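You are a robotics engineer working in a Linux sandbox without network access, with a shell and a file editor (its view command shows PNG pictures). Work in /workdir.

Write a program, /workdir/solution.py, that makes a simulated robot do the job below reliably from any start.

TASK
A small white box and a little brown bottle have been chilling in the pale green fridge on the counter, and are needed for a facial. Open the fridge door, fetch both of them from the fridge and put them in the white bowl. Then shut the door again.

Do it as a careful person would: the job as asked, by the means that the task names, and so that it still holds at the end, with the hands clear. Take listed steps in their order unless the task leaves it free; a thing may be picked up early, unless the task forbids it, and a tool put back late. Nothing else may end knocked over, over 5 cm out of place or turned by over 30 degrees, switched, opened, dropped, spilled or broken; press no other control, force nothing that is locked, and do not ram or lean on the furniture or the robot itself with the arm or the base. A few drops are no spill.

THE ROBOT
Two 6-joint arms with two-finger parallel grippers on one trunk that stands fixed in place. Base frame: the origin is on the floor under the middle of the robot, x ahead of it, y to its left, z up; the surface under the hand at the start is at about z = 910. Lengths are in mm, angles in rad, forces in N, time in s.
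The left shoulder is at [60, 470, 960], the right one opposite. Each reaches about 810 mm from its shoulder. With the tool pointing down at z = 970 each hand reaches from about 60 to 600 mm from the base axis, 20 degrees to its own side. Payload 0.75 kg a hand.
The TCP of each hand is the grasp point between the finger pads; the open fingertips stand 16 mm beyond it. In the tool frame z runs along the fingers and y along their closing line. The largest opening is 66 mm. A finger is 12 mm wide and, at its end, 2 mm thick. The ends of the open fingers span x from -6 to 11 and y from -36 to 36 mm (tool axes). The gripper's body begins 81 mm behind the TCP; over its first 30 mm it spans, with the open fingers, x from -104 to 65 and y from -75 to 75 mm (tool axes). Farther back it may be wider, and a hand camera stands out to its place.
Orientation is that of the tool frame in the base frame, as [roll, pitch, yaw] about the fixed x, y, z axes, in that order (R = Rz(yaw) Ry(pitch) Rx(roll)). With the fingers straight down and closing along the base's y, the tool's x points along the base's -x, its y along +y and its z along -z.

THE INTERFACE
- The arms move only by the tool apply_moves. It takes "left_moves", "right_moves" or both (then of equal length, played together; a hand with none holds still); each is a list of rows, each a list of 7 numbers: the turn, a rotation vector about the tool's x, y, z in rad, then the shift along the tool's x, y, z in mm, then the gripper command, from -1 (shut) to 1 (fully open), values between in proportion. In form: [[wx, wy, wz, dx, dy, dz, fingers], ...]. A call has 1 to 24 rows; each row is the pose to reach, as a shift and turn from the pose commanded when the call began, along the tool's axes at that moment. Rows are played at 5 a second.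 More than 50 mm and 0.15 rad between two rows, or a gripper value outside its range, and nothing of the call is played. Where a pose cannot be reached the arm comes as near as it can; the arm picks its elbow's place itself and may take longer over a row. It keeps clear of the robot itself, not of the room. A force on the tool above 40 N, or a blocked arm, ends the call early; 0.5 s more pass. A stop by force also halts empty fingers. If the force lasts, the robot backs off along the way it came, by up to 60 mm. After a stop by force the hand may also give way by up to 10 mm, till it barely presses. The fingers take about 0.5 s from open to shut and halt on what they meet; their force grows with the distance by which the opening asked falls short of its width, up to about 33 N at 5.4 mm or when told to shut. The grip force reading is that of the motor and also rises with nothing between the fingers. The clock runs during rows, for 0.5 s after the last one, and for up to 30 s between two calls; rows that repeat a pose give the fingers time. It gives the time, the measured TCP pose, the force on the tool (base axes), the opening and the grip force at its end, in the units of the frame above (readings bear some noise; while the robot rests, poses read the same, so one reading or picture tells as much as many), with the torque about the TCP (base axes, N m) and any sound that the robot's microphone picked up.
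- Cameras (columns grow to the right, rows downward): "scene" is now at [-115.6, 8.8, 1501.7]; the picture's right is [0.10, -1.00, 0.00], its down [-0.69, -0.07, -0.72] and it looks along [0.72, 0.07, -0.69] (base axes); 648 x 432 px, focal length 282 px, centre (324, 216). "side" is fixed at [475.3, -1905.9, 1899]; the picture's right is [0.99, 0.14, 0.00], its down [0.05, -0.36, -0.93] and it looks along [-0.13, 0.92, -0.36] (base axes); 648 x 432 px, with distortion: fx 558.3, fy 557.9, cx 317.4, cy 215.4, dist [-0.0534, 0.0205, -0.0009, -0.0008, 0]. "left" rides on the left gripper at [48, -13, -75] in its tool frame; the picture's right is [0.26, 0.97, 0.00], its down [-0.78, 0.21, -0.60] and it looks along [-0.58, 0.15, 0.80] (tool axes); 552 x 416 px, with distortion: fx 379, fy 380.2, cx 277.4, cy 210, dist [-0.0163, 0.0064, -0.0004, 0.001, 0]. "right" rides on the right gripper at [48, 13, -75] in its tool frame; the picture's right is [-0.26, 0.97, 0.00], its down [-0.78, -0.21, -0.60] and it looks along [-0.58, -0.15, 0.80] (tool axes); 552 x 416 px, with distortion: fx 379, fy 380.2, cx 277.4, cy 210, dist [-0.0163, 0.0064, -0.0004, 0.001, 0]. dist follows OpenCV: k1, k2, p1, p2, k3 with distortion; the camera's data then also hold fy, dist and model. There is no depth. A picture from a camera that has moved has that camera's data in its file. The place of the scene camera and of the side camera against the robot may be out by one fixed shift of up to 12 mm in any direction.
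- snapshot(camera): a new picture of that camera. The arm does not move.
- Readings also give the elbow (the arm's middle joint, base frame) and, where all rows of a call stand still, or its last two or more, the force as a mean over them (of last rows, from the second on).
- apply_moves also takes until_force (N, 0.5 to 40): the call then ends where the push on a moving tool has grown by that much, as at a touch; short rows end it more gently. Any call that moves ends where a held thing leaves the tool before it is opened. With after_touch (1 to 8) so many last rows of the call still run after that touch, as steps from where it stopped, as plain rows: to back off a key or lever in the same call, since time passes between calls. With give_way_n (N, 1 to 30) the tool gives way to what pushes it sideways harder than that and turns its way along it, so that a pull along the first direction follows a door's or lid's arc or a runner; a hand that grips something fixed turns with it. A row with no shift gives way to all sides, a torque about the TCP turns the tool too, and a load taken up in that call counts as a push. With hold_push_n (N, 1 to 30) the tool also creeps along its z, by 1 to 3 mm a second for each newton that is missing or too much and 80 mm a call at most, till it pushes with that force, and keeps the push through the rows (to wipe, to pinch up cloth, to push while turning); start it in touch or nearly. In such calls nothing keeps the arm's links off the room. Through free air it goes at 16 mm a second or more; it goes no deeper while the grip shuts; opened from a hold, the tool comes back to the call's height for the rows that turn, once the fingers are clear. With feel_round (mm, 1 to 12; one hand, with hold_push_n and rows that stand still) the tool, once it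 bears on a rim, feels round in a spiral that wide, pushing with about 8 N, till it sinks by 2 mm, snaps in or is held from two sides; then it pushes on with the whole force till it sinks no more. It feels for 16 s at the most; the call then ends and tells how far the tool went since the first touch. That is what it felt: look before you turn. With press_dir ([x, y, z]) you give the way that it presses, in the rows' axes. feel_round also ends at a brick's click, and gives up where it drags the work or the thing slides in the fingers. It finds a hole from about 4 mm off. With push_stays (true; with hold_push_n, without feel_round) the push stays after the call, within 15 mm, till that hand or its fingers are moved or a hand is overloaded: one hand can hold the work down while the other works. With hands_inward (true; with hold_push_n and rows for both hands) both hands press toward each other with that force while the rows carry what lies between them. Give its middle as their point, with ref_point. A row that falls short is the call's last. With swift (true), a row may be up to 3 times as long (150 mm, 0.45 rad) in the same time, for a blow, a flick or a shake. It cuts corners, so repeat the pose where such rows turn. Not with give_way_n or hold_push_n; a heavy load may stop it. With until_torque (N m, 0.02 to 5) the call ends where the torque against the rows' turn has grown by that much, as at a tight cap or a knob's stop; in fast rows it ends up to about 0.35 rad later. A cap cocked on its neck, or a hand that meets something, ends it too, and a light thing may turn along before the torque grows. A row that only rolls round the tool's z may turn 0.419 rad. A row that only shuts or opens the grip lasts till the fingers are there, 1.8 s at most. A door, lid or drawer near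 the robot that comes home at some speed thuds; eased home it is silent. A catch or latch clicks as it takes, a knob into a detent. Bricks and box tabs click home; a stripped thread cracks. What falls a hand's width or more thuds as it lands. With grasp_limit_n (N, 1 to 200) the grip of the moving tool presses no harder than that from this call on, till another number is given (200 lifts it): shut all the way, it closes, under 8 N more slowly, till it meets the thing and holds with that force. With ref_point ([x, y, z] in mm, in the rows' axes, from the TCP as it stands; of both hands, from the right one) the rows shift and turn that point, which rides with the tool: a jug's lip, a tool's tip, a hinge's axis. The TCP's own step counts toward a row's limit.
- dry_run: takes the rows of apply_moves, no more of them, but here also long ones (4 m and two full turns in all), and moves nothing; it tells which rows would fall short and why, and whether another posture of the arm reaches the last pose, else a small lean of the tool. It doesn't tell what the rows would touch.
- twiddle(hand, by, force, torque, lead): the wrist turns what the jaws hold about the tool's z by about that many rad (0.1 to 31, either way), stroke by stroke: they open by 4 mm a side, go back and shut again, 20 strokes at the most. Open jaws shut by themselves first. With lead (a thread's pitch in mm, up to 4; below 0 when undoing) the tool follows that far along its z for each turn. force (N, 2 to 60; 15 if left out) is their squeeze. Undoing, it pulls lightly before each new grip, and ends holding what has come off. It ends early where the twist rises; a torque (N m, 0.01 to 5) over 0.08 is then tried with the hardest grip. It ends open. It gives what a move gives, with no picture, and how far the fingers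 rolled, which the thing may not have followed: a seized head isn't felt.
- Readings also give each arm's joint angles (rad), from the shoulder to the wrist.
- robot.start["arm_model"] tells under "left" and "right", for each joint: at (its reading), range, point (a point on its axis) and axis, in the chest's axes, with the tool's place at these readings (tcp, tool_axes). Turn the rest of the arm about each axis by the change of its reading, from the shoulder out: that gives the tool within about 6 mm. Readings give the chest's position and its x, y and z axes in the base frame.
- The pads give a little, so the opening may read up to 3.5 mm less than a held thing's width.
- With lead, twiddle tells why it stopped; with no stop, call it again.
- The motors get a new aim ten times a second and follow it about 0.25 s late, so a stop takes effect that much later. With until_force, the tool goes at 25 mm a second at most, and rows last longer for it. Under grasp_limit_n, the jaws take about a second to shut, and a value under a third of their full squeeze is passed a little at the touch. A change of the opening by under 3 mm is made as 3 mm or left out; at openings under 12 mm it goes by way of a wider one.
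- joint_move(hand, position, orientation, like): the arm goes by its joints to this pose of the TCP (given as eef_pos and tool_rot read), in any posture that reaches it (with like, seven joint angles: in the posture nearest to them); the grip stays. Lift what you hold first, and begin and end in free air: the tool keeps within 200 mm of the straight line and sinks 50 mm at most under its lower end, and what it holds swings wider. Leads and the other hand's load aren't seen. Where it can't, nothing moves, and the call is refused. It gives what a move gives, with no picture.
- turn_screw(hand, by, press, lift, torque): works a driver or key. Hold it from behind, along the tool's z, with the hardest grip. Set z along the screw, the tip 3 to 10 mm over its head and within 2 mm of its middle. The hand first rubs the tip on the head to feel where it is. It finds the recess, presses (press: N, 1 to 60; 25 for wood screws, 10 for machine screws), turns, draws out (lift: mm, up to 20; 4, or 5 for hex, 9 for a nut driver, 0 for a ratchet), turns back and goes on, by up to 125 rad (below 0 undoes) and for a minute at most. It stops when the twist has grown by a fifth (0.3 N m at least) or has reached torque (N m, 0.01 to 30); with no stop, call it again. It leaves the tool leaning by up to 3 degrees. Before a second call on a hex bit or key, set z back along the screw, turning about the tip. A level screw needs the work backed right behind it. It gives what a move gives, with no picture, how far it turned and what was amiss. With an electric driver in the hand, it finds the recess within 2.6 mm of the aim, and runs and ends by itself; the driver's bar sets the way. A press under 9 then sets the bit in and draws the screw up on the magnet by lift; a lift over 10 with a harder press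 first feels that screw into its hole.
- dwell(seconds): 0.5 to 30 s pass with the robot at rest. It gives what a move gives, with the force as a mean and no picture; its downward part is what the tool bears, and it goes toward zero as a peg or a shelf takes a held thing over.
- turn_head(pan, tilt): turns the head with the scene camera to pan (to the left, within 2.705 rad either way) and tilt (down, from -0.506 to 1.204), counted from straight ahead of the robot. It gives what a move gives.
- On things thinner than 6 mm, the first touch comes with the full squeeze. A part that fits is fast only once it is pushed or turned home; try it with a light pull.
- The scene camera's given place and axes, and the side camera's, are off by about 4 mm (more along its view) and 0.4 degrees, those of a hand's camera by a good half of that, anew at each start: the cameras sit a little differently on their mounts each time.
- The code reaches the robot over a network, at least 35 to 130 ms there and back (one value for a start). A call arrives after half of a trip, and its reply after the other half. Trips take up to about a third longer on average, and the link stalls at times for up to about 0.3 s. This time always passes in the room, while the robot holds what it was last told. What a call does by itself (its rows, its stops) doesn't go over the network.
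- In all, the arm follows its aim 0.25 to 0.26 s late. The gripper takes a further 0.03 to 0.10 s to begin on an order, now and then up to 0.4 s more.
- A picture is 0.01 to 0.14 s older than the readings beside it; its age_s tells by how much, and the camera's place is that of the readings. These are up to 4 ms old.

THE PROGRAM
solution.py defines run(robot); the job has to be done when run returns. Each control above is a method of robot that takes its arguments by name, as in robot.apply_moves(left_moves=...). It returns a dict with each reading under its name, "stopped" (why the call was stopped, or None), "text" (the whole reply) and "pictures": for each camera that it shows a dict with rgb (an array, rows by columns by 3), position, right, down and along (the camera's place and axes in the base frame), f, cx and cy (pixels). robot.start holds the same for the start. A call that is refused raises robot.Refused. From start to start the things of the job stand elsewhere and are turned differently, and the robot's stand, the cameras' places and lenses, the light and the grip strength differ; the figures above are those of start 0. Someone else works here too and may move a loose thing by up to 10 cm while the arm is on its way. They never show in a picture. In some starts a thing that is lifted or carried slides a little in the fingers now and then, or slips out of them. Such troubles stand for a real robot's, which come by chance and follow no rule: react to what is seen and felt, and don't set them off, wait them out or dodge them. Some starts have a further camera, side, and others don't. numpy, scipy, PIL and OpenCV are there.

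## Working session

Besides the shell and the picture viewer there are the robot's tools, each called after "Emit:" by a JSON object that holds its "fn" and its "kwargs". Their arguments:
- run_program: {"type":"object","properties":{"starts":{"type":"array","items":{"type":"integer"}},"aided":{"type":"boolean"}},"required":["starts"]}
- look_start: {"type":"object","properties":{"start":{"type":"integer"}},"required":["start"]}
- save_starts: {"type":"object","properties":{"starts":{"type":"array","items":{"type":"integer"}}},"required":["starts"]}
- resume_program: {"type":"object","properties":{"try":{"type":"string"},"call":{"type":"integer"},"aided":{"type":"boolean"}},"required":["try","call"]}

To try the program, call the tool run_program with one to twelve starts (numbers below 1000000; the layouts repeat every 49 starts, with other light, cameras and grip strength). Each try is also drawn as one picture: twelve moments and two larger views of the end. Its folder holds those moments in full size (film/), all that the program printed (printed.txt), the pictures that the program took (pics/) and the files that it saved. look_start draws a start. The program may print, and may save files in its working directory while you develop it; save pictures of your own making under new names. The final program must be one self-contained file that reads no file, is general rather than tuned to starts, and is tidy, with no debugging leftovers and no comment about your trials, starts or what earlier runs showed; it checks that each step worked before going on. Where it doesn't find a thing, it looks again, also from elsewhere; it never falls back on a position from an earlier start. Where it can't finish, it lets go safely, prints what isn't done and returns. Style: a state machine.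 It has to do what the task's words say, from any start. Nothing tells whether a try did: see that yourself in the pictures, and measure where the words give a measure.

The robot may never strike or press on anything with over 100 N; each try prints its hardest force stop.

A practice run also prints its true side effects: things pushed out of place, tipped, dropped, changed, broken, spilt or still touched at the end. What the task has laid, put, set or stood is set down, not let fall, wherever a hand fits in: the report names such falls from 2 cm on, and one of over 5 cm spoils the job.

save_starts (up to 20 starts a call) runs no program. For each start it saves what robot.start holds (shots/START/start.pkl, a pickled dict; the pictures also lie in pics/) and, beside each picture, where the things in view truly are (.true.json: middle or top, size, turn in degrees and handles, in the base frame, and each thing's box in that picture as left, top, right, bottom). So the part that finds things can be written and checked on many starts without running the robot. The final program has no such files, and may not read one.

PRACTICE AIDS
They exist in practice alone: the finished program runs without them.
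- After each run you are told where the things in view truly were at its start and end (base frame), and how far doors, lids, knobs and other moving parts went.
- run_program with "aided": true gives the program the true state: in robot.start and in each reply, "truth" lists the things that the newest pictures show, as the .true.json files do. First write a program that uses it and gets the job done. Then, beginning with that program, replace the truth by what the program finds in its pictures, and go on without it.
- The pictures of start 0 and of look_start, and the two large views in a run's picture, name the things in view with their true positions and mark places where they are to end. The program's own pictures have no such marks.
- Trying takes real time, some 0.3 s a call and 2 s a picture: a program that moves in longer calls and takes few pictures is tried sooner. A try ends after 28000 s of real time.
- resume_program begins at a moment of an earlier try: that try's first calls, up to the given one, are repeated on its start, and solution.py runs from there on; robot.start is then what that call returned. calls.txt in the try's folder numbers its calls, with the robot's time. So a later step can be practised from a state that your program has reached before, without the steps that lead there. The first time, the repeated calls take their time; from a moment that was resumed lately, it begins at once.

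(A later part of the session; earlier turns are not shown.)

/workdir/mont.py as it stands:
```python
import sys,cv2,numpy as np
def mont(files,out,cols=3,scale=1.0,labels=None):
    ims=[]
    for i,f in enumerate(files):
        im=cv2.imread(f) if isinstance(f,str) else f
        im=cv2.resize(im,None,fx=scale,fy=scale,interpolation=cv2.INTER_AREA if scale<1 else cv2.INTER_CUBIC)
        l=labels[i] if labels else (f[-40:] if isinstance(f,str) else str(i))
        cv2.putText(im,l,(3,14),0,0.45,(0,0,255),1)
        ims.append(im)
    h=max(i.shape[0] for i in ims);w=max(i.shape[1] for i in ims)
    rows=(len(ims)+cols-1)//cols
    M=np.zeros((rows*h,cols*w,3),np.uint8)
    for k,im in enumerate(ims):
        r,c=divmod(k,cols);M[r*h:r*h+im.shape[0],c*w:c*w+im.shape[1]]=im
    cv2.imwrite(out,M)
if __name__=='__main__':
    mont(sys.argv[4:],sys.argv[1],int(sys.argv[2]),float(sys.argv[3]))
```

```bash
cd /workdir; cat kin.py; cat vis.py; cat lg.py
```

```text
import numpy as np
from scipy.spatial.transform import Rotation as Rot
SIDE={'left':1,'right':-1}
L1=np.hypot(60,300);A1=np.arctan2(60,300);L2=300.;L3=200.
def rz(a): c,s=np.cos(a),np.sin(a);return np.array([[c,-s,0],[s,c,0],[0,0,1.]])
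def ry(a): c,s=np.cos(a),np.sin(a);return np.array([[c,0,s],[0,1,0],[-s,0,c]])
def rx(a): c,s=np.cos(a),np.sin(a);return np.array([[1,0,0],[0,c,-s],[0,s,c]])
def shoulder(h): return np.array([60.,470.*SIDE[h],960.])
def fk(h,q):
    s=-SIDE[h]
    R=rz(s*q[0])@ry(q[1]); e=shoulder(h)+R@np.array([60,0,300.])
    R=R@ry(q[3]); w=e+R@np.array([0,0,L2])
    R=R@rz(s*q[4])@ry(q[5])@rz(s*q[6])
    return w+R[:,2]*L3,R,e,w
def tool(az,pitch,roll=0.):
    """az: heading, pitch: down from level (deg)"""
    return rz(np.radians(az))@ry(np.radians(90+pitch))@rz(np.radians(roll))
def ik(h,p,R,flip=False):
    s=-SIDE[h]
    w=np.asarray(p)-R[:,2]*L3-shoulder(h)
    az=np.arctan2(w[1],w[0]);r=np.hypot(w[0],w[1]);d=np.linalg.norm(w)
    c=(d*d-L1*L1-L2*L2)/(2*L1*L2)
    if abs(c)>1: return None
    b=np.arccos(c)
    th=np.arctan2(r,w[2])-np.arctan2(L2*np.sin(b),L1+L2*np.cos(b))
    q1=th-A1;q3=b+A1
    M=(rz(az)@ry(q1+q3)).T@R
    q5=np.arccos(np.clip(M[2,2],-1,1));q4=np.arctan2(M[1,2],M[0,2]);q6=np.arctan2(M[2,1],-M[2,0])
    if flip:
        q5=-q5;q4=q4-np.pi*np.sign(q4);q6=q6-np.pi*np.sign(q6)
    return np.array([s*az,q1,0,q3,s*q4,q5,s*q6])
if __name__=='__main__':
    import pickle
    for st in (0,1,10):
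        d=pickle.load(open(f'shots/{st}/start.pkl','rb'))
        for h in SIDE:
            q=d[h+'_joint angles'];p,R,e,w=fk(h,q)
            R0=Rot.from_euler('xyz',d[h+'_tool_rot']).as_matrix()
            print(h,p.round(1),d[h+'_eef_pos'],e.round(1),d[h+'_elbow'],np.degrees(Rot.from_matrix(R.T@R0).magnitude()).round(2),(ik(h,d[h+'_eef_pos'],R0)-q).round(3))
import numpy as np,cv2
from scipy.spatial.transform import Rotation as Rot
from scipy.ndimage import gaussian_filter1d
def V(*a): return np.array(a,float)
class View:
    def __init__(s,p):
        s.rgb=np.asarray(p['rgb']);s.pos=np.array(p['position'],float)
        u,_,vt=np.linalg.svd(np.array([p['right'],p['down'],p['along']],float));s.R=u@vt
        s.f=np.array([p['f'],p.get('fy',p['f'])]);s.c=np.array([p['cx'],p['cy']],float)
        s.k=np.array(p.get('dist',np.zeros(5)),float)
        s.hidden=np.zeros(s.rgb.shape[:2],np.uint8)
        r,g,b=np.moveaxis(np.log(cv2.GaussianBlur(s.rgb.astype(np.float32),(0,0),0.6)+12),-1,0)
        light=(r+g+b)/3;pale=b-r;red=r-g
        bright=light>np.percentile(light,60)
        pale=pale-np.median(pale[bright]);red=red-np.median(red[bright])
        green=-red-0.25*pale
        s.light=light-np.median(light[bright])
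        s.maps={'fridge':np.clip(green,-0.06,0.1)*10+np.clip(pale,-0.3,0.15)*2,
                'steel':-np.clip(green,-0.1,0.1)*7-np.clip(pale,-0.5,0.15)*1.5+np.clip(-s.light-0.15,0,0.6),
                'pale':np.clip(pale,-0.4,0.2)*4,
                'blue':np.clip(pale,0,0.6)*2.2,
                'amber':np.clip(red,0,0.6)*1.6+np.clip(-s.light,0,1.2)*0.4,
                'gold':np.clip(-pale-1.6*red,0,0.6)*2,
                'dark':np.clip(-s.light-np.clip(-pale,0,2),0,1.6)*1.2,
                'white':s.light*2.5+np.clip(red,-0.1,0.06)*8}
    def project(s,P):
        q=(np.asarray(P,float)-s.pos)@s.R.T
        z=np.maximum(q[...,2],5.)
        x,y=q[...,0]/z,q[...,1]/z;r2=np.minimum(x*x+y*y,2);k=s.k
        g=1+r2*(k[0]+r2*k[1])
        return np.stack([x*g,y*g],-1)*s.f+s.c-0.5
    def ray(s,uv):
        n=(np.asarray(uv,float)+0.5-s.c)/s.f
        r2=(n**2).sum(-1,keepdims=True);n=n/(1+r2*(s.k[0]+r2*s.k[1]))
        d=np.concatenate([n,np.ones_like(n[...,:1])],-1)@s.R
        return d/np.linalg.norm(d,axis=-1,keepdims=True)
    def on(s,uv,axis,val):
        d=s.ray(uv);return s.pos+d*((val-s.pos[axis])/d[...,axis])[...,None]
    def hide(s,P,grow=3):
        h=cv2.convexHull(np.clip(s.project(P),-5000,5000).astype(np.int32))
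        cv2.fillConvexPoly(s.hidden,h,1);cv2.polylines(s.hidden,[h],True,1,2*grow+1)
    def hide_fingers(s,p,R,w):
        for sg in (-1,1):
            P=np.array([(x,sg*(w/2+y),z) for z,xs,ys in ((17,(-6,8),(0,3)),(-32,(-29,31),(0,22)),(-50,(-25,25),(0,28))) for x in xs for y in ys])
            s.hide(p+P@R.T)
def sample(img,uv,border=0):
    uv=np.asarray(uv,np.float32);sh=uv.shape[:-1];uv=uv.reshape(-1,uv.shape[-2],2)
    return cv2.remap(img,uv[...,0],uv[...,1],cv2.INTER_LINEAR,borderMode=cv2.BORDER_CONSTANT,borderValue=border).reshape(sh+img.shape[2:])
def lathe(prof,n=24):
    a=np.linspace(0,2*np.pi,n,endpoint=False)
    return np.concatenate([np.c_[r*np.cos(a),r*np.sin(a),np.full(n,z)] for r,z in prof])
def cuboid(lo,hi): return np.array([(x,y,z) for x in (lo[0],hi[0]) for y in (lo[1],hi[1]) for z in (lo[2],hi[2])],float)
a=np.linspace(0,np.pi,13)
LABEL=np.r_[np.c_[np.full(13,-16.),12.5*np.cos(a),70.5+12.5*np.sin(a)],[(-16,-12.5,36.5),(-16,12.5,36.5)]]
MODELS={'bottle':[('amber',lathe([(14.5,45),(14.5,49),(13.3,54),(10.8,57.7),(8,59.5)])),('gold',lathe([(8.4,59.5),(8.4,74)])),('dark',lathe([(5.2,74.5),(5.2,90),(3,93)]))],
 'box':[('blue',LABEL),('white',cuboid((-16,-17.5,0),(16,17.5,105)))]}
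def outline(v,P,pos,R,spacing=3.):
    uv=v.project(pos+P@R.T).astype(np.float32)
    i=cv2.convexHull(uv,returnPoints=False)[:,0];j=np.roll(i,-1)
    d=uv[j]-uv[i];L=np.linalg.norm(d,axis=1)+1e-9;cum=np.r_[0,np.cumsum(L)]
    n=int(np.clip(cum[-1]/spacing,12,1000/spacing));t=(np.arange(n)+0.5)*cum[-1]/n
    e=np.searchsorted(cum,t)-1;f=((t-cum[e])/L[e])[:,None]
    nrm=np.c_[d[e,1],-d[e,0]]/L[e][:,None]
    return P[i[e]]*(1-f)+P[j[e]]*f,nrm
def fit(v,parts,pos,R,sp,sr,ranges=(14,9,6,4,3,2.5),draw=None):
    pos0,R0=np.array(pos,float),R;x=np.zeros(6);sig=np.r_[sp,np.radians(sr)]
    pose=lambda x:(pos0+x[:3],Rot.from_rotvec(x[3:]).as_matrix()@R0)
    for rg in ranges:
        pos,R=pose(x);Ps,Ns,Ts,Ws,Ss=[],[],[],[],[]
        t=np.arange(-rg-1.5,rg+1.6,0.5)
        for ch,P in parts:
            Q,N=outline(v,P,pos,R);uv=v.project(pos+Q@R.T)
            line=uv[:,None]+t[:,None]*N[:,None]
            pr=sample(v.maps[ch],line);hid=sample(v.hidden,line,1)>0
            g=-gaussian_filter1d(pr,1.6,axis=1,order=1,mode='nearest')*5
            g[cv2.dilate(hid.astype(np.uint8),np.ones((1,7),np.uint8))>0]=0
            k=np.clip((g*np.exp(-0.5*(t/rg)**2)).argmax(1),1,len(t)-2);r=np.arange(len(k))
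            a,b,c=g[r,k-1],g[r,k],g[r,k+1]
            off=t[k]+0.5*np.clip(0.5*(a-c)/np.minimum(a-2*b+c,-1e-6),-1,1)
            seen=~hid[:,len(t)//2]
            Ps.append(Q);Ns.append(N);Ts.append(uv+off[:,None]*N);Ws.append(np.clip(b/0.35,0,1)*seen);Ss.append(seen)
        Q,N,T,W,S=map(np.concatenate,(Ps,Ns,Ts,Ws,Ss))
        def res(x):
            p,R=pose(x);return ((v.project(p+Q@R.T)-T)*N).sum(1)
        for it in range(3):
            r=res(x);J=np.stack([(res(x+np.eye(6)[i]*h)-r)/h for i,h in enumerate([.1]*3+[1e-3]*3)],1)
            w=W/(1+(r/max(0.8,rg/3))**2)/max(1.5,rg/3)**2
            x=x-np.linalg.solve(J.T@(w[:,None]*J)+np.diag(sig**-2.),J.T@(w*r)+x/sig**2)
    r=res(x);good=(W>0.4)&(abs(r)<1.5)
    if draw is not None:
        for u,g_,s_ in zip(v.project(pose(x)[0]+Q@pose(x)[1].T),good,S):
            if s_: cv2.circle(draw,(int(round(u[0])),int(round(u[1]))),1,(0,200,0) if g_ else (0,0,255),-1)
    return *pose(x),good.sum()/max(S.sum(),0.5*len(S))
def blobs(mask,least):
    n,lab,st,cen=cv2.connectedComponentsWithStats(mask.astype(np.uint8))
    return [(cen[i],st[i,4]) for i in np.argsort(-st[:,4]) if i and st[i,4]>=least]
def close_item(v,name,pos,R,draw=None):
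    ch,P=MODELS[name][0] if name=='box' else MODELS[name][1]
    mid=P.mean(0) if name=='bottle' else V(-16,0,58);best=None
    m=(v.maps[ch]>0.5)&(v.hidden==0)
    m=cv2.morphologyEx(m.astype(np.uint8),cv2.MORPH_CLOSE,np.ones((7,7),np.uint8))
    c0=pos+R@mid
    for uv,area in blobs(m,60)[:4]:
        c=v.pos+v.ray(uv)*np.linalg.norm(c0-v.pos)
        if np.linalg.norm(c-c0)>60: continue
        r=fit(v,MODELS[name],c-R@mid,R,(15,15,15),(4,4,10 if name=='box' else .1))
        if best is None or r[2]>best[2]: best=r
    if best is not None and draw is not None: fit(v,MODELS[name],best[0],best[1],(15,15,15),(4,4,10),ranges=(2.5,),draw=draw)
    return best

def rounded(lo,hi,r):
    d=np.array([(x,y,z) for x in (-1,0,1) for y in (-1,0,1) for z in (-1,0,1) if x or y or z],float)
    d/=np.linalg.norm(d,axis=1,keepdims=True)
    return (cuboid(np.add(lo,r),np.subtract(hi,r))[:,None]+r*d).reshape(-1,3)
BOWL=lathe([(70,56),(70,54),(63,30),(52,12),(42,1)],36)
FRIDGE=rounded((-170,-135,15),(140,135,310),10)

def grid(*ax): return np.stack(np.meshgrid(*[np.atleast_1d(a) for a in ax],indexing='ij'),-1).reshape(-1,len(ax)).astype(float)
def search(v,parts,spots,turns,gap=2.5,spacing=8.):
    best=(-9,None,None);mid=spots.mean(0)
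    maps={ch:np.where(v.hidden>0,np.nan,cv2.GaussianBlur(v.maps[ch],(0,0),gap/2)).astype(np.float32) for ch,_ in parts}
    for R in turns:
        total=0
        for ch,P in parts:
            Q,N=outline(v,P,mid,R,spacing);sc=[]
            for some in np.array_split(spots,1+len(spots)//4000):
                uv=v.project(some[:,None]+Q@R.T)
                d=np.clip(sample(maps[ch],uv-gap*N,np.nan)-sample(maps[ch],uv+gap*N,np.nan),-0.4,0.7)
                ok=np.isfinite(d);sc.append(np.where(ok,d,0).sum(1)/(ok.sum(1)*0.6+0.4*ok.sum(1).max()+1))
            total=total+np.concatenate(sc)/len(parts)
        i=total.argmax()
        if total[i]>best[0]: best=(total[i],spots[i],R)
    return best
BAR=lathe([(2,-55),(4.0,-53),(4.9,-50),(4.9,50),(4.0,53),(2,55)],16)
DOOR=rounded((28,-245,-140),(54,25,155),10)
HANDLE=[('steel',BAR),('fridge',DOOR)]
def close_handle(v,pos,R,reach=40,draw=None):
    f=pos-v.pos;f[2]=0;f/=np.linalg.norm(f);B=np.array([f,(-f[1],f[0],0),(0,0,1)])
    spots=pos+grid(np.arange(-16,17,8),np.arange(-reach,reach+1,2),np.arange(-20,21,5))@B
    sc,p,R1=search(v,HANDLE,spots,[Rot.from_rotvec(f*a).as_matrix()@R for a in np.radians(np.arange(-9,10,3))],gap=4,spacing=8)
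    return *fit(v,HANDLE,p,R1,(10,10,10),(3,3,3),ranges=(9,6,4,3,2.5),draw=draw),sc
import pickle,cv2,numpy as np,glob,sys
from mont import mont
def load(run):
    out=[]
    with open(run+'/log.pkl','rb') as f:
        while 1:
            try: x=pickle.load(f)
            except EOFError: break
            if isinstance(x,list): return x
            out.append(x)
    return out
def pic(run,tag,cam=None):
    for t,c,r in load(run):
        if t==tag and (cam is None or c==cam): return r['pictures'][c],r
    return None,None
def bgr(p): return np.ascontiguousarray(p['rgb'][...,::-1])
def sheet(runs,tags,out='m.png',scale=0.6,cols=None,crop=None):
    ims=[];lab=[]
    for t in tags:
        for r in runs:
            p,_=pic(r,*t.split(':'))
            im=bgr(p) if p else np.zeros((416,552,3),np.uint8)
            if crop: im=im[crop[1]:crop[3],crop[0]:crop[2]]
            ims.append(im);lab.append(r.split('_')[-1]+' '+t)
    mont(ims,out,cols or len(runs),scale,lab)
def toolpose(v,h):
    s=1 if h=='left' else -1
    M=np.array([[0.2547*s,0.967,0],[-0.7758,0.2043*s,-0.5970],[-0.5773,0.1521*s,0.8022]])
    R=v.R.T@M
    return v.pos-R@np.array([48.4,-12.8*s,-75.3]),R
```

```bash
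cd /workdir; for s in 15 29; do echo == $s; cut -c1-330 runs/006_start$s/log.txt | head -60; done
```

```text
== 15
move l t 1.2 goal [ 260.  450. 1200.] err [1.4 0.1 5. ] sag [ 1.4  0.1 -1. ] rot [ 0.1  0.3 -0.2] F [7.3, 0.3, 13.3] w 65.9 gf 0.1 q [0.13, -0.55, 0.0, 1.6, -0.04, 1.85, 0.12] 
move r t 3.4 goal [ 260. -450. 1200.] err [-0.3 -2.7  4.1] sag [-0.3 -2.7 -1.9] rot [0.8 0.5 0.1] F [7.2, 1.0, 12.5] w 65.9 gf 0.0 q [0.1, -0.56, 0.0, 1.6, -0.01, 1.85, 0.09] 
  snap scene high door [513.0, -49.0, 1070.0] 0.0  | bowl [378.0, 132.0, 938.0] 133.0 0 |
  snap scene clear door [513.0, -49.0, 1070.0] 0.0  | bowl [378.0, 132.0, 938.0] 133.0 0 |
move l t 9.0 goal [ 385.7  109.8 1111.5] err [-1.7 -1.6  9.4] sag [-1.7 -1.6  3.4] rot [ 0.1 -0.4  0.2] F [-0.6, -2.2, 7.6] w 65.9 gf 0.0 q [1.02, -0.12, 0.0, 1.89, -1.05, 0.53, 1.21] 
settle l t 10.0 goal [ 385.7  109.8 1111.5] err [-0.4  0.2  2.5] sag [-1.7 -1.2  4. ] rot [ 0.1 -0.4  0.2] F [-0.8, -3.4, 7.0] w 65.9 gf 0.1 q [1.02, -0.11, 0.0, 1.91, -1.09, 0.51, 1.24] 
settle l t 10.9 goal [ 385.7  109.8 1111.5] err [ 0.5  0.4 -0.5] sag [-1.1 -0.8  3.1] rot [ 0.1 -0.4  0.2] F [-1.3, -1.7, 6.4] w 65.9 gf 0.1 q [1.01, -0.11, 0.0, 1.92, -1.1, 0.5, 1.26] 
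  snap left handle110 door [513.0, -49.0, 1070.0] 0.0  | bowl [378.0, 132.0, 938.0] 133.0 0 | fridge [670.0, -50.0, 1065.0] -90.0 0 |
offL [-16.    8.2 -10.3] 0.7344632768361582 0.42927249370009457
move l t 13.9 goal [ 554.    58.2 1248.7] err [ 1.3  1.4 -8.1] sag [-0.3  0.2 -4.6] rot [0.8 0.  0.1] F [-21.6, 13.0, -14.5] w 3.5 gf 0.1 q [0.58, 0.4, 0.0, 0.9, 0.61, 0.66, -0.62] 
settle l t 14.9 goal [ 554.    58.2 1248.7] err [ 0.8  0.4 -2.1] sag [ 0.3  0.3 -5.1] rot [0.8 0.  0.1] F [-21.9, 14.7, -15.0] w 3.5 gf 0.0 q [0.58, 0.41, 0.0, 0.86, 0.58, 0.68, -0.59] 
  snap left top door [513.0, -49.0, 1070.0] 0.0  | bowl [378.0, 132.0, 938.0] 133.0 0 | fridge [670.0, -50.0, 1065.0] -90.0 0 |
move r t 18.3 goal [ 374.9   24.6 1087.6] err [ 0.7 -3.4 10.9] sag [ 0.7 -3.4  4.9] rot [ 0.3 -0.1 -0.3] F [-1.6, -2.9, 3.4] w 65.9 gf 0.0 q [1.26, 0.34, 0.0, 1.43, -1.28, 0.89, 1.54] 
settle r t 19.3 goal [ 374.9   24.6 1087.6] err [0.9 0.7 3.2] sag [ 1.5 -2.1  5.9] rot [ 0.4 -0.2 -0.3] F [0.0, 0.2, 3.8] w 65.9 gf 0.0 q [1.26, 0.35, 0.0, 1.43, -1.3, 0.89, 1.57] 
settle r t 20.2 goal [ 374.9   24.6 1087.6] err [0.2 1.3 1.2] sag [ 1.6 -1.   6.4] rot [ 0.5 -0.3 -0.3] F [0.9, 5.4, 6.8] w 65.9 gf 0.0 q [1.26, 0.36, 0.0, 1.43, -1.3, 0.88, 1.58] 
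  snap right handle110 door [513.0, -49.0, 1070.0] 0.0  | bowl [378.0, 132.0, 938.0] 133.0 0 | fridge [670.0, -50.0, 1065.0] -90.0 0 |
offR [ 21.4 -12.    8. ] 0.7370600414078675 0.4429324653582293
move r t 22.1 goal [ 447.4   31.3 1075.8] err [-3.8  0.2 -4.6] sag [-2.5 -2.   0.7] rot [-0.1  0.1  0. ] F [-9.8, -18.2, -3.8] w 65.9 gf 0.0 q [1.13, 0.48, 0.0, 1.3, -1.27, 0.76, 1.49] 
settle r t 23.1 goal [ 447.4   31.3 1075.8] err [-0.6  0.  -0.7] sag [-2.4 -2.   0.9] rot [-0.1  0.1  0.1] F [-10.1, -19.2, -3.4] w 65.9 gf 0.1 q [1.12, 0.48, 0.0, 1.28, -1.25, 0.76, 1.47] 
  snap right handle50 door [513.0, -49.0, 1070.0] 0.0  | bowl [378.0, 132.0, 938.0] 133.0 0 | fridge [670.0, -50.0, 1065.0] -90.0 0 |
offR [31.9 -4.7 11.6] 0.6979362101313321 0.42181683623272437
move r t 24.6 goal [ 484.5   48.2 1069.1] err [-1.3 -0.2 -1.2] sag [-3.1 -2.3  0.4] rot [-0.1 -0.  -0.2] F [-12.0, -18.4, -3.3] w 44.0 gf 0.0 q [1.07, 0.6, 0.0, 1.09, -1.18, 0.74, 1.36] 
  snap right handle20 door [513.0, -49.0, 1070.0] 0.0  | bowl [378.0, 132.0, 938.0] 133.0 0 | fridge [670.0, -50.0, 1065.0] -90.0 0 |
offR [20.  -6.4  1.9] 0.7003154574132492 0.3640497428535766
move r t 26.2 goal [ 490.2   53.  1052.6] err [-1.  -0.1 -1.2] sag [-2.7 -2.1  0.4] rot [-0.1  0.5 -0.2] F [-8.3, -13.6, 0.3] w 30.0 gf 0.1 q [1.07, 0.64, 0.0, 1.07, -1.19, 0.73, 1.38] 
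  snap right handle0 door [513.0, -49.0, 1070.0] 0.0  | bowl [378.0, 132.0, 938.0] 133.0 0 | fridge [670.0, -50.0, 1065.0] -90.0 0 |
grip r t 27.7 goal [ 490.2   53.  1052.6] err [-0.7 -0.1 -1.1] sag [-2.4 -2.1  0.5] rot [-0.1  0.4 -0.2] F [-9.9, -15.6, 0.4] w 8.6 gf 33.1 q [1.07, 0.64, 0.0, 1.07, -1.19, 0.73, 1.38] 
  snap right held door [513.0, -49.0, 1070.0] -0.0  | bowl [378.0, 132.0, 938.0] 133.0 0 | fridge [670.0, -50.0, 1065.0] -90.0 0 |
press l t 30.4 goal [ 554.    58.2 1248.7] err [ -1.7   3.3 -13.6] sag [ -2.2   3.2 -16.6] rot [-3.6 -0.6  1.2] F [-11.9, 6.7, -8.1] w 3.5 gf 0.0 q [0.58, 0.35, 0.0, 1.04, 0.76, 0.52, -0.74] stopped in row 10 (left hand): the force on the tool passed its limit at 40 N (the readings are from after the stop); the commanded pose is
  snap scene press door [513.0, -49.0, 1070.0] -0.0  | bowl [378.0, 132.0, 938.0] 133.0 0 | fridge [670.0, -50.0, 1065.0] -90.0 0 |
pull r t 31.8 goal [ 481.8   51.8 1052.6] err [ 6.4  0.1 -0.9] sag [ 4.7 -1.9  0.7] rot [-0.2 -0.6 -0.3] F [-5.3, -14.0, -4.5] w 8.6 gf 32.9 q [1.06, 0.63, 0.0, 1.1, -1.2, 0.7, 1.38] stopped in row 2 (right hand): the force on the tool passed its limit at 40 N (the readings are from after the stop); the commanded pose is now the
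pull r t 32.9 goal [ 473.4   50.3 1052.6] err [10.2 -2.6 -0.6] sag [ 8.4 -4.6  1. ] rot [-0.2 -1.7 -1.5] F [23.2, 30.3, 5.6] w 8.6 gf 33.4 q [1.07, 0.6, 0.0, 1.14, -1.23, 0.7, 1.4]  stops so far: 2, the hardest at 40 N
pull r t 33.9 goal [ 465.1   48.5 1052.6] err [13.8 -4.9 -1. ] sag [12.  -7.   0.6] rot [-0.5 -1.7 -1.8] F [21.9, 26.7, 3.3] w 8.6 gf 32.5 q [1.06, 0.57, 0.0, 1.18, -1.2, 0.68, 1.38]  stops so far: 2, the hardest at 40 N
pull r t 34.9 goal [ 456.9   46.5 1052.6] err [17.4 -6.8 -1.3] sag [15.7 -8.8  0.3] rot [-0.5 -1.7 -2.4] F [22.5, 26.6, 4.3] w 8.6 gf 33.2 q [1.06, 0.55, 0.0, 1.22, -1.19, 0.67, 1.36]  stops so far: 2, the hardest at 40 N
pull r t 35.9 goal [ 448.7   44.1 1052.6] err [20.1 -8.6 -1.7] sag [ 18.3 -10.7  -0.1] rot [-0.8 -1.7 -2.7] F [23.3, 24.6, 3.4] w 8.6 gf 33.3 q [1.06, 0.52, 0.0, 1.25, -1.16, 0.65, 1.34]  stops so far: 2, the hardest at 40 N
pull r t 36.8 goal [ 440.7   41.5 1052.6] err [ 22.1 -10.9  -2.2] sag [ 20.4 -12.9  -0.6] rot [-1.  -1.7 -2.9] F [25.1, 21.6, 3.2] w 8.6 gf 33.1 q [1.06, 0.49, 0.0, 1.3, -1.14, 0.64, 1.32]  stops so far: 2, the hardest at 40 N
  snap scene door12 door [500.0, -65.0, 1070.0] 0.1  | bowl [378.0, 132.0, 938.0] 133.0 0 | fridge [656.0, -45.0, 1065.0] -82.0 0 |
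lift l t 37.9 goal [ 552.3   61.5 1280.1] err [-5.3  3.2  5.4] sag [-5.9  3.1  2.4] rot [-3.8 -0.6  1. ] F [-22.1, 12.3, -15.3] w 3.5 gf 0.0 q [0.58, 0.39, 0.0, 0.81, 0.59, 0.68, -0.53]  stops so far: 2, the hardest at 40 N
move l t 39.0 goal [ 496.9  140.6 1306. ] err [  0.9  -1.1 -11.7] sag [  0.3  -1.2 -14.7] rot [-3.5 -0.1  1.3] F [16.2, -8.9, 10.6] w 3.5 gf 0.0 q [0.49, 0.06, 0.0, 1.24, 0.78, 0.66, -0.73]  stops so far: 2, the hardest at 40 N
jump l t 41.1 goal [ 260.  450. 1200.] err [ 4.9 -1.5  1.1] sag [ 4.3 -1.6 -1.9] rot [-0.1  0.5 -0.3] F [8.5, -1.7, 10.9] w 3.5 gf 0.1 q [0.13, -0.55, 0.0, 1.6, -0.03, 1.83, 0.12]  stops so far: 2, the hardest at 40 N
swing r t 45.9 goal [ 282.1 -239.1 1052.6] err [-8.4  4.5 -6.7] sag [-10.2   2.4  -5.1] rot [-0.4  0.3  0.5] F [5.4, 8.5, 0.1] w 8.4 gf 32.8 q [0.38, -0.43, 0.0, 2.29, 0.96, 1.04, -1.53]  stops so far: 2, the hardest at 40 N
  snap scene open door [389.0, -224.0, 1070.0] 31.0  | bowl [378.0, 132.0, 938.0] 133.0 0 | fridge [533.0, -46.0, 1065.0] -42.0 0 | bottle [418.0, -106.0, 1005.0] 138.0 0 | box [467.0, -149.0, 1010.0] 138.0 0 |
== 29
move l t 1.1 goal [ 260.  450. 1200.] err [ 2.7 -0.5  3.6] sag [ 2.7 -0.5 -2.4] rot [0.2 0.7 0. ] F [5.8, 0.7, 9.6] w 66.0 gf 0.1 q [0.14, -0.55, 0.0, 1.59, -0.04, 1.85, 0.12] 
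move r t 2.9 goal [ 260. -450. 1200.] err [1.2 0.4 5.2] sag [ 1.2  0.4 -0.8] rot [0.4 0.5 0.1] F [7.6, 0.8, 13.4] w 66.0 gf 0.1 q [0.13, -0.55, 0.0, 1.59, -0.03, 1.85, 0.11] 
  snap scene high door [513.0, -99.0, 1070.0] 0.0  | bowl [405.0, 193.0, 938.0] -114.0 0 |
  snap scene clear door [513.0, -99.0, 1070.0] 0.0  | bowl [405.0, 193.0, 938.0] -114.0 0 |
move l t 8.5 goal [ 385.7   59.8 1111.5] err [-2.  -0.5  8.6] sag [-2.  -0.5  2.6] rot [ 0.2 -0.3  0.1] F [-0.5, -3.1, 7.5] w 66.0 gf 0.0 q [1.09, 0.02, 0.0, 1.73, -1.06, 0.6, 1.24] 
settle l t 9.5 goal [ 385.7   59.8 1111.5] err [ 0.3 -0.2  1.8] sag [-1.2 -0.7  2.7] rot [ 0.2 -0.3  0.2] F [-1.5, -3.2, 6.4] w 66.0 gf 0.0 q [1.09, 0.03, 0.0, 1.74, -1.09, 0.58, 1.26] 
  snap left handle110 door [513.0, -99.0, 1070.0] 0.0  | bowl [405.0, 193.0, 938.0] -114.0 0 | fridge [670.0, -100.0, 1065.0] -90.0 0 |
offL [-15.4  -1.6   3.1] 0.7586206896551724 0.3880967799267664
move l t 12.1 goal [ 554.6   -1.6 1262.1] err [-0.8  4.9 -5.2] sag [-2.4  4.4 -4.3] rot [1.  0.2 0.2] F [-10.8, 7.3, -5.6] w 3.2 gf 0.1 q [0.68, 0.72, 0.0, 0.26, 0.34, 0.91, -0.3] 
settle l t 12.8 goal [ 554.6   -1.6 1262.1] err [-0.7  4.7 -4.5] sag [-3.   8.1 -7.7] rot [1.1 0.1 0.2] F [-7.1, 5.0, -2.0] w 3.2 gf 0.1 q [0.68, 0.73, 0.0, 0.24, 0.34, 0.91, -0.3] 
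settle l t 13.6 goal [ 554.6   -1.6 1262.1] err [-0.8  4.1 -4. ] sag [ -3.7  11.3 -10.8] rot [1.  0.  0.1] F [-5.8, 4.0, -0.1] w 3.2 gf 0.1 q [0.68, 0.74, 0.0, 0.23, 0.33, 0.92, -0.29] 
settle l t 14.3 goal [ 554.6   -1.6 1262.1] err [-0.9  4.1 -3.8] sag [ -4.5  14.5 -13.8] rot [1.  0.  0.1] F [-5.0, 5.2, -0.7] w 3.2 gf 0.0 q [0.68, 0.74, 0.0, 0.23, 0.33, 0.92, -0.29] 
  snap left top door [513.0, -99.0, 1070.0] 0.0  | bowl [405.0, 193.0, 938.0] -114.0 0 | fridge [670.0, -100.0, 1065.0] -90.0 0 |
move r t 17.6 goal [ 374.9  -25.4 1087.6] err [-1.  -1.6 10.8] sag [-1.  -1.6  4.8] rot [ 0.1  0.1 -0.4] F [-1.8, -6.8, 1.1] w 66.0 gf 0.0 q [1.22, 0.18, 0.0, 1.64, -1.33, 0.84, 1.61] 
settle r t 18.6 goal [ 374.9  -25.4 1087.6] err [-0.6  1.2  6.1] sag [-1.3 -0.2  8.7] rot [ 0.6 -0.2 -0.2] F [0.6, 2.6, 6.6] w 66.0 gf 0.0 q [1.23, 0.2, 0.0, 1.65, -1.35, 0.83, 1.65] 
settle r t 19.5 goal [ 374.9  -25.4 1087.6] err [-0.6  1.3  1.5] sag [-1.8  0.9  9. ] rot [ 0.6 -0.2 -0.1] F [-0.6, 3.4, 6.1] w 66.0 gf 0.1 q [1.23, 0.2, 0.0, 1.66, -1.37, 0.83, 1.66] 
  snap right handle110 door [513.0, -99.0, 1070.0] 0.0  | bowl [405.0, 193.0, 938.0] -114.0 0 | fridge [670.0, -100.0, 1065.0] -90.0 0 |
offR [-4.2 45.4 23. ] 0.7773279352226721 0.3513132930864412
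move r t 21.3 goal [ 421.9   38.7 1090.8] err [-0.1 -0.9 -5.5] sag [-1.4 -1.3  2. ] rot [-0.2  0.   0.3] F [-9.4, -20.0, -3.8] w 66.0 gf 0.1 q [1.18, 0.45, 0.0, 1.28, -1.24, 0.82, 1.46] 
settle r t 22.3 goal [ 421.9   38.7 1090.8] err [ 0.4  0.6 -0.9] sag [-1.  -0.5  2.1] rot [-0.1  0.1  0.2] F [-8.6, -21.4, -4.4] w 66.0 gf 0.0 q [1.18, 0.46, 0.0, 1.26, -1.23, 0.82, 1.44] 
  snap right handle50 door [513.0, -99.0, 1070.0] 0.0  | bowl [405.0, 193.0, 938.0] -114.0 0 | fridge [670.0, -100.0, 1065.0] -90.0 0 |
offR [-13.6  29.5  15.1] 0.7222222222222222 0.5039605572351887
move r t 23.6 goal [ 439.    32.4 1072.7] err [0.6 1.3 3.9] sag [-0.7  0.1  7. ] rot [0.7 0.1 0.1] F [-2.4, -3.6, 3.1] w 44.0 gf 0.0 q [1.14, 0.47, 0.0, 1.29, -1.26, 0.77, 1.49] 
settle r t 24.6 goal [ 439.    32.4 1072.7] err [0.8 0.8 0.8] sag [-0.1  0.6  7. ] rot [ 0.6  0.1 -0.1] F [0.9, 4.1, 6.7] w 44.0 gf 0.0 q [1.14, 0.47, 0.0, 1.3, -1.27, 0.77, 1.51] 
  snap right handle20 door [513.0, -99.0, 1070.0] 0.0  | bowl [405.0, 193.0, 938.0] -114.0 0 | fridge [670.0, -100.0, 1065.0] -90.0 0 |
offR [-19.1  29.   10.3] 0.7147540983606557 0.48089616035004135
move r t 25.7 goal [ 451.1   38.3 1061. ] err [-1.5 -0.6 -6. ] sag [-2.4 -0.7  0.2] rot [-0.3  0.1 -0.2] F [-10.6, -18.3, -0.9] w 30.0 gf 0.0 q [1.12, 0.52, 0.0, 1.28, -1.29, 0.76, 1.52] 
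settle r t 26.7 goal [ 451.1   38.3 1061. ] err [ 0.   0.6 -0.7] sag [-2.1 -0.   0.7] rot [-0.1 -0.1 -0. ] F [-10.3, -19.1, -1.9] w 30.0 gf 0.1 q [1.12, 0.52, 0.0, 1.26, -1.28, 0.76, 1.5] 
  snap right handle0 door [513.0, -99.0, 1070.0] 0.0  | bowl [405.0, 193.0, 938.0] -114.0 0 | fridge [670.0, -100.0, 1065.0] -90.0 0 |
grip r t 28.1 goal [ 451.1   38.3 1061. ] err [ 1.9 -1.4 -1.3] sag [-0.2 -2.   0.1] rot [-0.3  0.2 -0.4] F [-9.9, -17.6, -0.4] w 9.0 gf 33.1 q [1.12, 0.52, 0.0, 1.26, -1.27, 0.76, 1.49] 
  snap right held door [513.0, -98.0, 1070.0] -0.0  | bowl [405.0, 193.0, 938.0] -114.0 0 | fridge [670.0, -100.0, 1065.0] -90.0 0 |
press l t 30.7 goal [ 554.6   -1.6 1262.1] err [ -5.8   8.1 -29.6] sag [ -9.4  18.5 -39.6] rot [-2.4 -0.7  0.8] F [17.5, -10.9, 24.5] w 3.0 gf 0.1 q [0.68, 0.49, 0.0, 0.81, 0.51, 0.56, -0.49] 
  snap scene press door [513.0, -98.0, 1070.0] -0.0  | bowl [405.0, 193.0, 938.0] -114.0 0 | fridge [670.0, -100.0, 1065.0] -90.0 0 |
pull r t 31.9 goal [ 442.7   37.1 1061. ] err [ 9.8 -0.3 -1.5] sag [ 7.8 -0.9 -0.1] rot [-0.1 -0.7 -0.7] F [13.7, 18.3, 3.9] w 9.0 gf 33.3 q [1.11, 0.51, 0.0, 1.27, -1.28, 0.74, 1.49] 
pull r t 33.0 goal [ 434.3   35.6 1061. ] err [16.6  0.2 -1.6] sag [14.5 -0.5 -0.2] rot [ 0.  -1.4 -1. ] F [-2.5, -10.6, -3.3] w 9.0 gf 33.0 q [1.11, 0.5, 0.0, 1.3, -1.28, 0.72, 1.48] stopped in row 2 (right hand): the force on the tool passed its limit at 40 N (the readings are from after the stop); the commanded pose is now th
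pull r t 34.5 goal [ 426.    33.9 1061. ] err [17.  -3.4 -1.8] sag [14.9 -4.  -0.4] rot [-0.1 -2.6 -2.4] F [25.3, 25.1, 2.3] w 9.0 gf 32.8 q [1.12, 0.47, 0.0, 1.34, -1.3, 0.72, 1.51]  stops so far: 1, the hardest at 40 N
pull r t 35.5 goal [ 417.8   31.8 1061. ] err [18.5 -6.5 -1.7] sag [16.4 -7.1 -0.3] rot [-0.1 -2.6 -2.8] F [23.1, 24.3, 4.1] w 9.0 gf 33.0 q [1.12, 0.44, 0.0, 1.39, -1.29, 0.71, 1.5]  stops so far: 1, the hardest at 40 N
pull r t 36.4 goal [ 409.6   29.5 1061. ] err [21.1 -8.8 -1.6] sag [19.  -9.4 -0.2] rot [-0.2 -2.7 -3.5] F [24.2, 22.3, 2.2] w 9.0 gf 33.2 q [1.13, 0.41, 0.0, 1.42, -1.27, 0.7, 1.49]  stops so far: 1, the hardest at 40 N
pull r t 37.4 goal [ 401.6   26.9 1061. ] err [ 23.1 -10.4  -1.7] sag [ 21.1 -11.   -0.3] rot [-0.3 -2.8 -3.8] F [25.3, 22.1, 2.7] w 9.0 gf 33.2 q [1.13, 0.38, 0.0, 1.45, -1.25, 0.68, 1.47]  stops so far: 1, the hardest at 40 N
  snap scene door12 door [499.0, -113.0, 1070.0] 0.1  | bowl [405.0, 193.0, 938.0] -114.0 0 | fridge [656.0, -93.0, 1065.0] -82.0 0 |
lift l t 38.4 goal [ 554.6   -1.6 1307.1] err [-12.9  15.6 -24.9] sag [-16.5  26.  -34.9] rot [-3.8 -1.9  0.8] F [-24.2, 16.7, -16.9] w 3.2 gf 0.0 q [0.68, 0.52, 0.0, 0.6, 0.43, 0.69, -0.38]  stops so far: 1, the hardest at 40 N
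move l t 39.6 goal [ 499.2   77.6 1332.9] err [ -7.8  11.1 -44.3] sag [-11.4  21.6 -54.3] rot [-3.2 -1.   0.6] F [15.9, -10.9, 12.0] w 3.2 gf 0.0 q [0.61, 0.13, 0.0, 1.17, 0.64, 0.58, -0.61]  stops so far: 1, the hardest at 40 N
jump l t 41.7 goal [ 260.  450. 1200.] err [  7.9 -12.5   8.1] sag [ 4.4 -2.  -1.9] rot [-0.   0.4 -0.7] F [7.8, -2.6, 10.8] w 3.2 gf 0.1 q [0.2, -0.52, 0.0, 1.56, -0.05, 1.85, 0.17]  stops so far: 1, the hardest at 40 N
swing r t 46.5 goal [ 243.  -253.7 1061. ] err [ -4.8   3.9 -14.8] sag [ -6.9   3.3 -13.4] rot [-0.9 -1.1 -1. ] F [14.0, 8.6, -6.5] w 8.8 gf 33.2 q [0.39, -0.6, 0.0, 2.4, 0.92, 1.03, -1.46]  stops so far: 1, the hardest at 40 N
  snap scene open door [355.0, -221.0, 1076.0] 83.3  | bowl [405.0, 193.0, 938.0] -114.0 0 | fridge [648.0, -97.0, 1066.0] -86.0 1 | bottle [523.0, -60.0, 1007.0] 93.0 1 | box [528.0, -126.0, 1013.0] 94.0 1 |
move l t 50.1 goal [ 426.4  -34.1 1024. ] err [-1.7 -8.8 -0.2] sag [ -5.2   1.7 -10.2] rot [1.2 0.9 0.1] F [-9.4, 20.5, -1.4] w 65.5 gf 0.1 q [1.18, 0.58, 0.0, 1.22, -1.16, 0.9, 1.48]  stops so far: 1, the hardest at 40 N
settle l t 51.0 goal [ 426.4  -34.1 1024. ] err [ 3.1 -5.5 -6.8] sag [ -1.8  -2.  -17. ] rot [1.4 1.1 0.2] F [4.6, -13.9, 3.5] w 65.5 gf 0.1 q [1.17, 0.58, 0.0, 1.24, -1.17, 0.88, 1.49]  stops so far: 1, the hardest at 40 N
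settle l t 52.0 goal [ 426.4  -34.1 1024. ] err [  1.9  -2.9 -13.5] sag [ -0.5  -3.8 -29.1] rot [2.3 1.4 0.1] F [7.6, -21.8, -1.1] w 65.5 gf 0.0 q [1.17, 0.58, 0.0, 1.25, -1.18, 0.88, 1.49]  stops so far: 1, the hardest at 40 N
settle l t 52.9 goal [ 426.4  -34.1 1024. ] err [ 0.8 -0.8 -5.2] sag [ -0.1  -4.  -31.6] rot [ 2.5  1.4 -0.1] F [5.6, -11.0, -4.0] w 65.5 gf 0.0 q [1.17, 0.56, 0.0, 1.26, -1.16, 0.89, 1.47]  stops so far: 1, the hardest at 40 N
  snap left bottle100 door [355.0, -222.0, 1076.0] 83.6  | bowl [405.0, 193.0, 938.0] -114.0 0 | fridge [648.0, -97.0, 1066.0] -86.0 1 | bottle [523.0, -60.0, 1007.0] 93.0 1 | box [528.0, -126.0, 1013.0] 94.0 1 |
off [ 32.9 -12.9  -5.6] 0.19090909090909092
move l t 54.4 goal [ 474.7  -47.1 1024. ] err [-0.7  3.6 14.1] sag [ -1.6   0.3 -12.3] rot [1.2 0.9 0.1] F [-12.4, 21.7, -2.7] w 49.5 gf 0.1 q [1.1, 0.65, 0.0, 1.04, -1.07, 0.87, 1.31]  stops so far: 1, the hardest at 40 N
settle l t 55.3 goal [ 474.7  -47.1 1024. ] err [0.5 0.8 4.7] sag [ -1.    0.3 -10.4] rot [1.1 0.9 0.2] F [-6.2, 10.5, 0.4] w 49.5 gf 0.1 q [1.1, 0.67, 0.0, 1.04, -1.08, 0.86, 1.33]  stops so far: 1, the hardest at 40 N
settle l t 56.3 goal [ 474.7  -47.1 1024. ] err [1.3 0.1 3.4] sag [ 0.2  0.3 -8. ] rot [0.7 0.7 0.2] F [-0.4, 1.5, 4.6] w 49.5 gf 0.1 q [1.1, 0.67, 0.0, 1.04, -1.09, 0.86, 1.35]  stops so far: 1, the hardest at 40 N
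  snap left bottle50 door [355.0, -222.0, 1076.0] 83.6  | bowl [405.0, 193.0, 938.0] -114.0 0 | fridge [648.0, -97.0, 1066.0] -86.0 1 | bottle [523.0, -60.0, 1007.0] 93.0 1 | box [528.0, -126.0, 1013.0] 94.0 1 |
off [-4.1 -6.   7. ] 0.6702702702702703
move l t 57.5 goal [ 494.8  -59.5 1031. ] err [-1.1 -1.5 -0.3] sag [ -2.2  -1.3 -11.7] rot [ 1.1  1.  -0.2] F [-14.7, 26.7, -3.8] w 49.5 gf 0.1 q [1.08, 0.77, 0.0, 0.86, -1.01, 0.88, 1.22]  stops so far: 1, the hardest at 40 N
  snap left bottle25 door [355.0, -222.0, 1076.0] 83.6  | bowl [405.0, 193.0, 938.0] -114.0 0 | fridge [648.0, -97.0, 1066.0] -86.0 1 | bottle [523.0, -60.0, 1007.0] 93.0 1 | box [528.0, -126.0, 1013.0] 94.0 1 |
off [-4.8 -6.  -0.8] 0.31390134529147984
move l t 58.7 goal [ 518.9  -66.  1031. ] err [-0.7 -1.6 -0.8] sag [ -1.8  -1.4 -12.2] rot [ 1.1  1.  -0.2] F [-16.9, 29.8, -4.9] w 49.5 gf 0.1 q [1.04, 0.88, 0.0, 0.65, -0.94, 0.91, 1.1]  stops so far: 1, the hardest at 40 N
```

```bash
cd /workdir; for s in 15 29 46 10; do echo == $s; cut -c1-110 runs/006_start$s/calls.txt | sed -n 15,34p; done; grep -h "stopped in" runs/006_start15/log.txt | cut -c230-700
```

```text
== 15
15 19.3 s apply_moves
16 20.2 s apply_moves
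17 20.3 s snapshot
18 22.1 s apply_moves
19 23.1 s apply_moves
20 23.1 s snapshot
21 24.6 s apply_moves
22 24.6 s snapshot
23 26.2 s apply_moves
24 26.3 s snapshot
25 27.7 s apply_moves
26 27.7 s snapshot
27 30.4 s apply_moves
28 30.5 s snapshot
29 31.8 s apply_moves
30 32.9 s apply_moves
31 33.9 s apply_moves
32 34.9 s apply_moves
33 35.9 s apply_moves
34 36.8 s apply_moves
== 29
15 17.6 s apply_moves
16 18.6 s apply_moves
17 19.5 s apply_moves
18 19.5 s snapshot
19 21.3 s apply_moves
20 22.3 s apply_moves
21 22.3 s snapshot
22 23.6 s apply_moves
23 24.6 s apply_moves
24 24.7 s snapshot
25 25.7 s apply_moves
26 26.7 s apply_moves
27 26.7 s snapshot
28 28.1 s apply_moves
29 28.1 s snapshot
30 30.7 s apply_moves
31 30.8 s snapshot
32 31.9 s apply_moves
33 33.0 s apply_moves
34 34.5 s apply_moves
== 46
15 20.0 s apply_moves
16 20.2 s snapshot
17 22.1 s apply_moves
18 23.1 s apply_moves
19 23.1 s snapshot
20 24.4 s apply_moves
21 24.5 s snapshot
22 25.7 s apply_moves
23 25.8 s snapshot
24 27.2 s apply_moves
25 27.2 s snapshot
26 29.8 s apply_moves
27 29.9 s snapshot
28 31.0 s apply_moves
29 32.1 s apply_moves
30 33.7 s apply_moves
31 34.6 s apply_moves
32 35.6 s apply_moves
33 36.6 s apply_moves
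34 36.7 s snapshot
== 10
15 18.6 s apply_moves
16 18.7 s snapshot
17 20.6 s apply_moves
18 21.6 s apply_moves
19 21.6 s snapshot
20 22.9 s apply_moves
21 23.0 s snapshot
22 24.3 s apply_moves
23 24.4 s snapshot
24 25.8 s apply_moves
25 25.9 s snapshot
26 28.5 s apply_moves
27 28.5 s snapshot
28 29.7 s apply_moves
29 31.0 s apply_moves
30 32.0 s apply_moves
31 33.0 s apply_moves
32 34.0 s apply_moves
33 35.0 s apply_moves
34 35.1 s snapshot
ce on the tool passed its limit at 40 N (the readings are from after the stop); the commanded pose is now the measured one stops so far: 1, the hardest at 40 N stopped in row 10 (left hand): the force on the tool passed its limit at 40 N (the readings are from after the stop); the commanded pose is now the measured one
e tool passed its limit at 40 N (the readings are from after the stop); the commanded pose is now the measured one stops so far: 2, the hardest at 40 N stopped in row 2 (right hand): the force on the tool passed its limit at 40 N (the readings are from after the stop); the commanded pose is now the measured one
```

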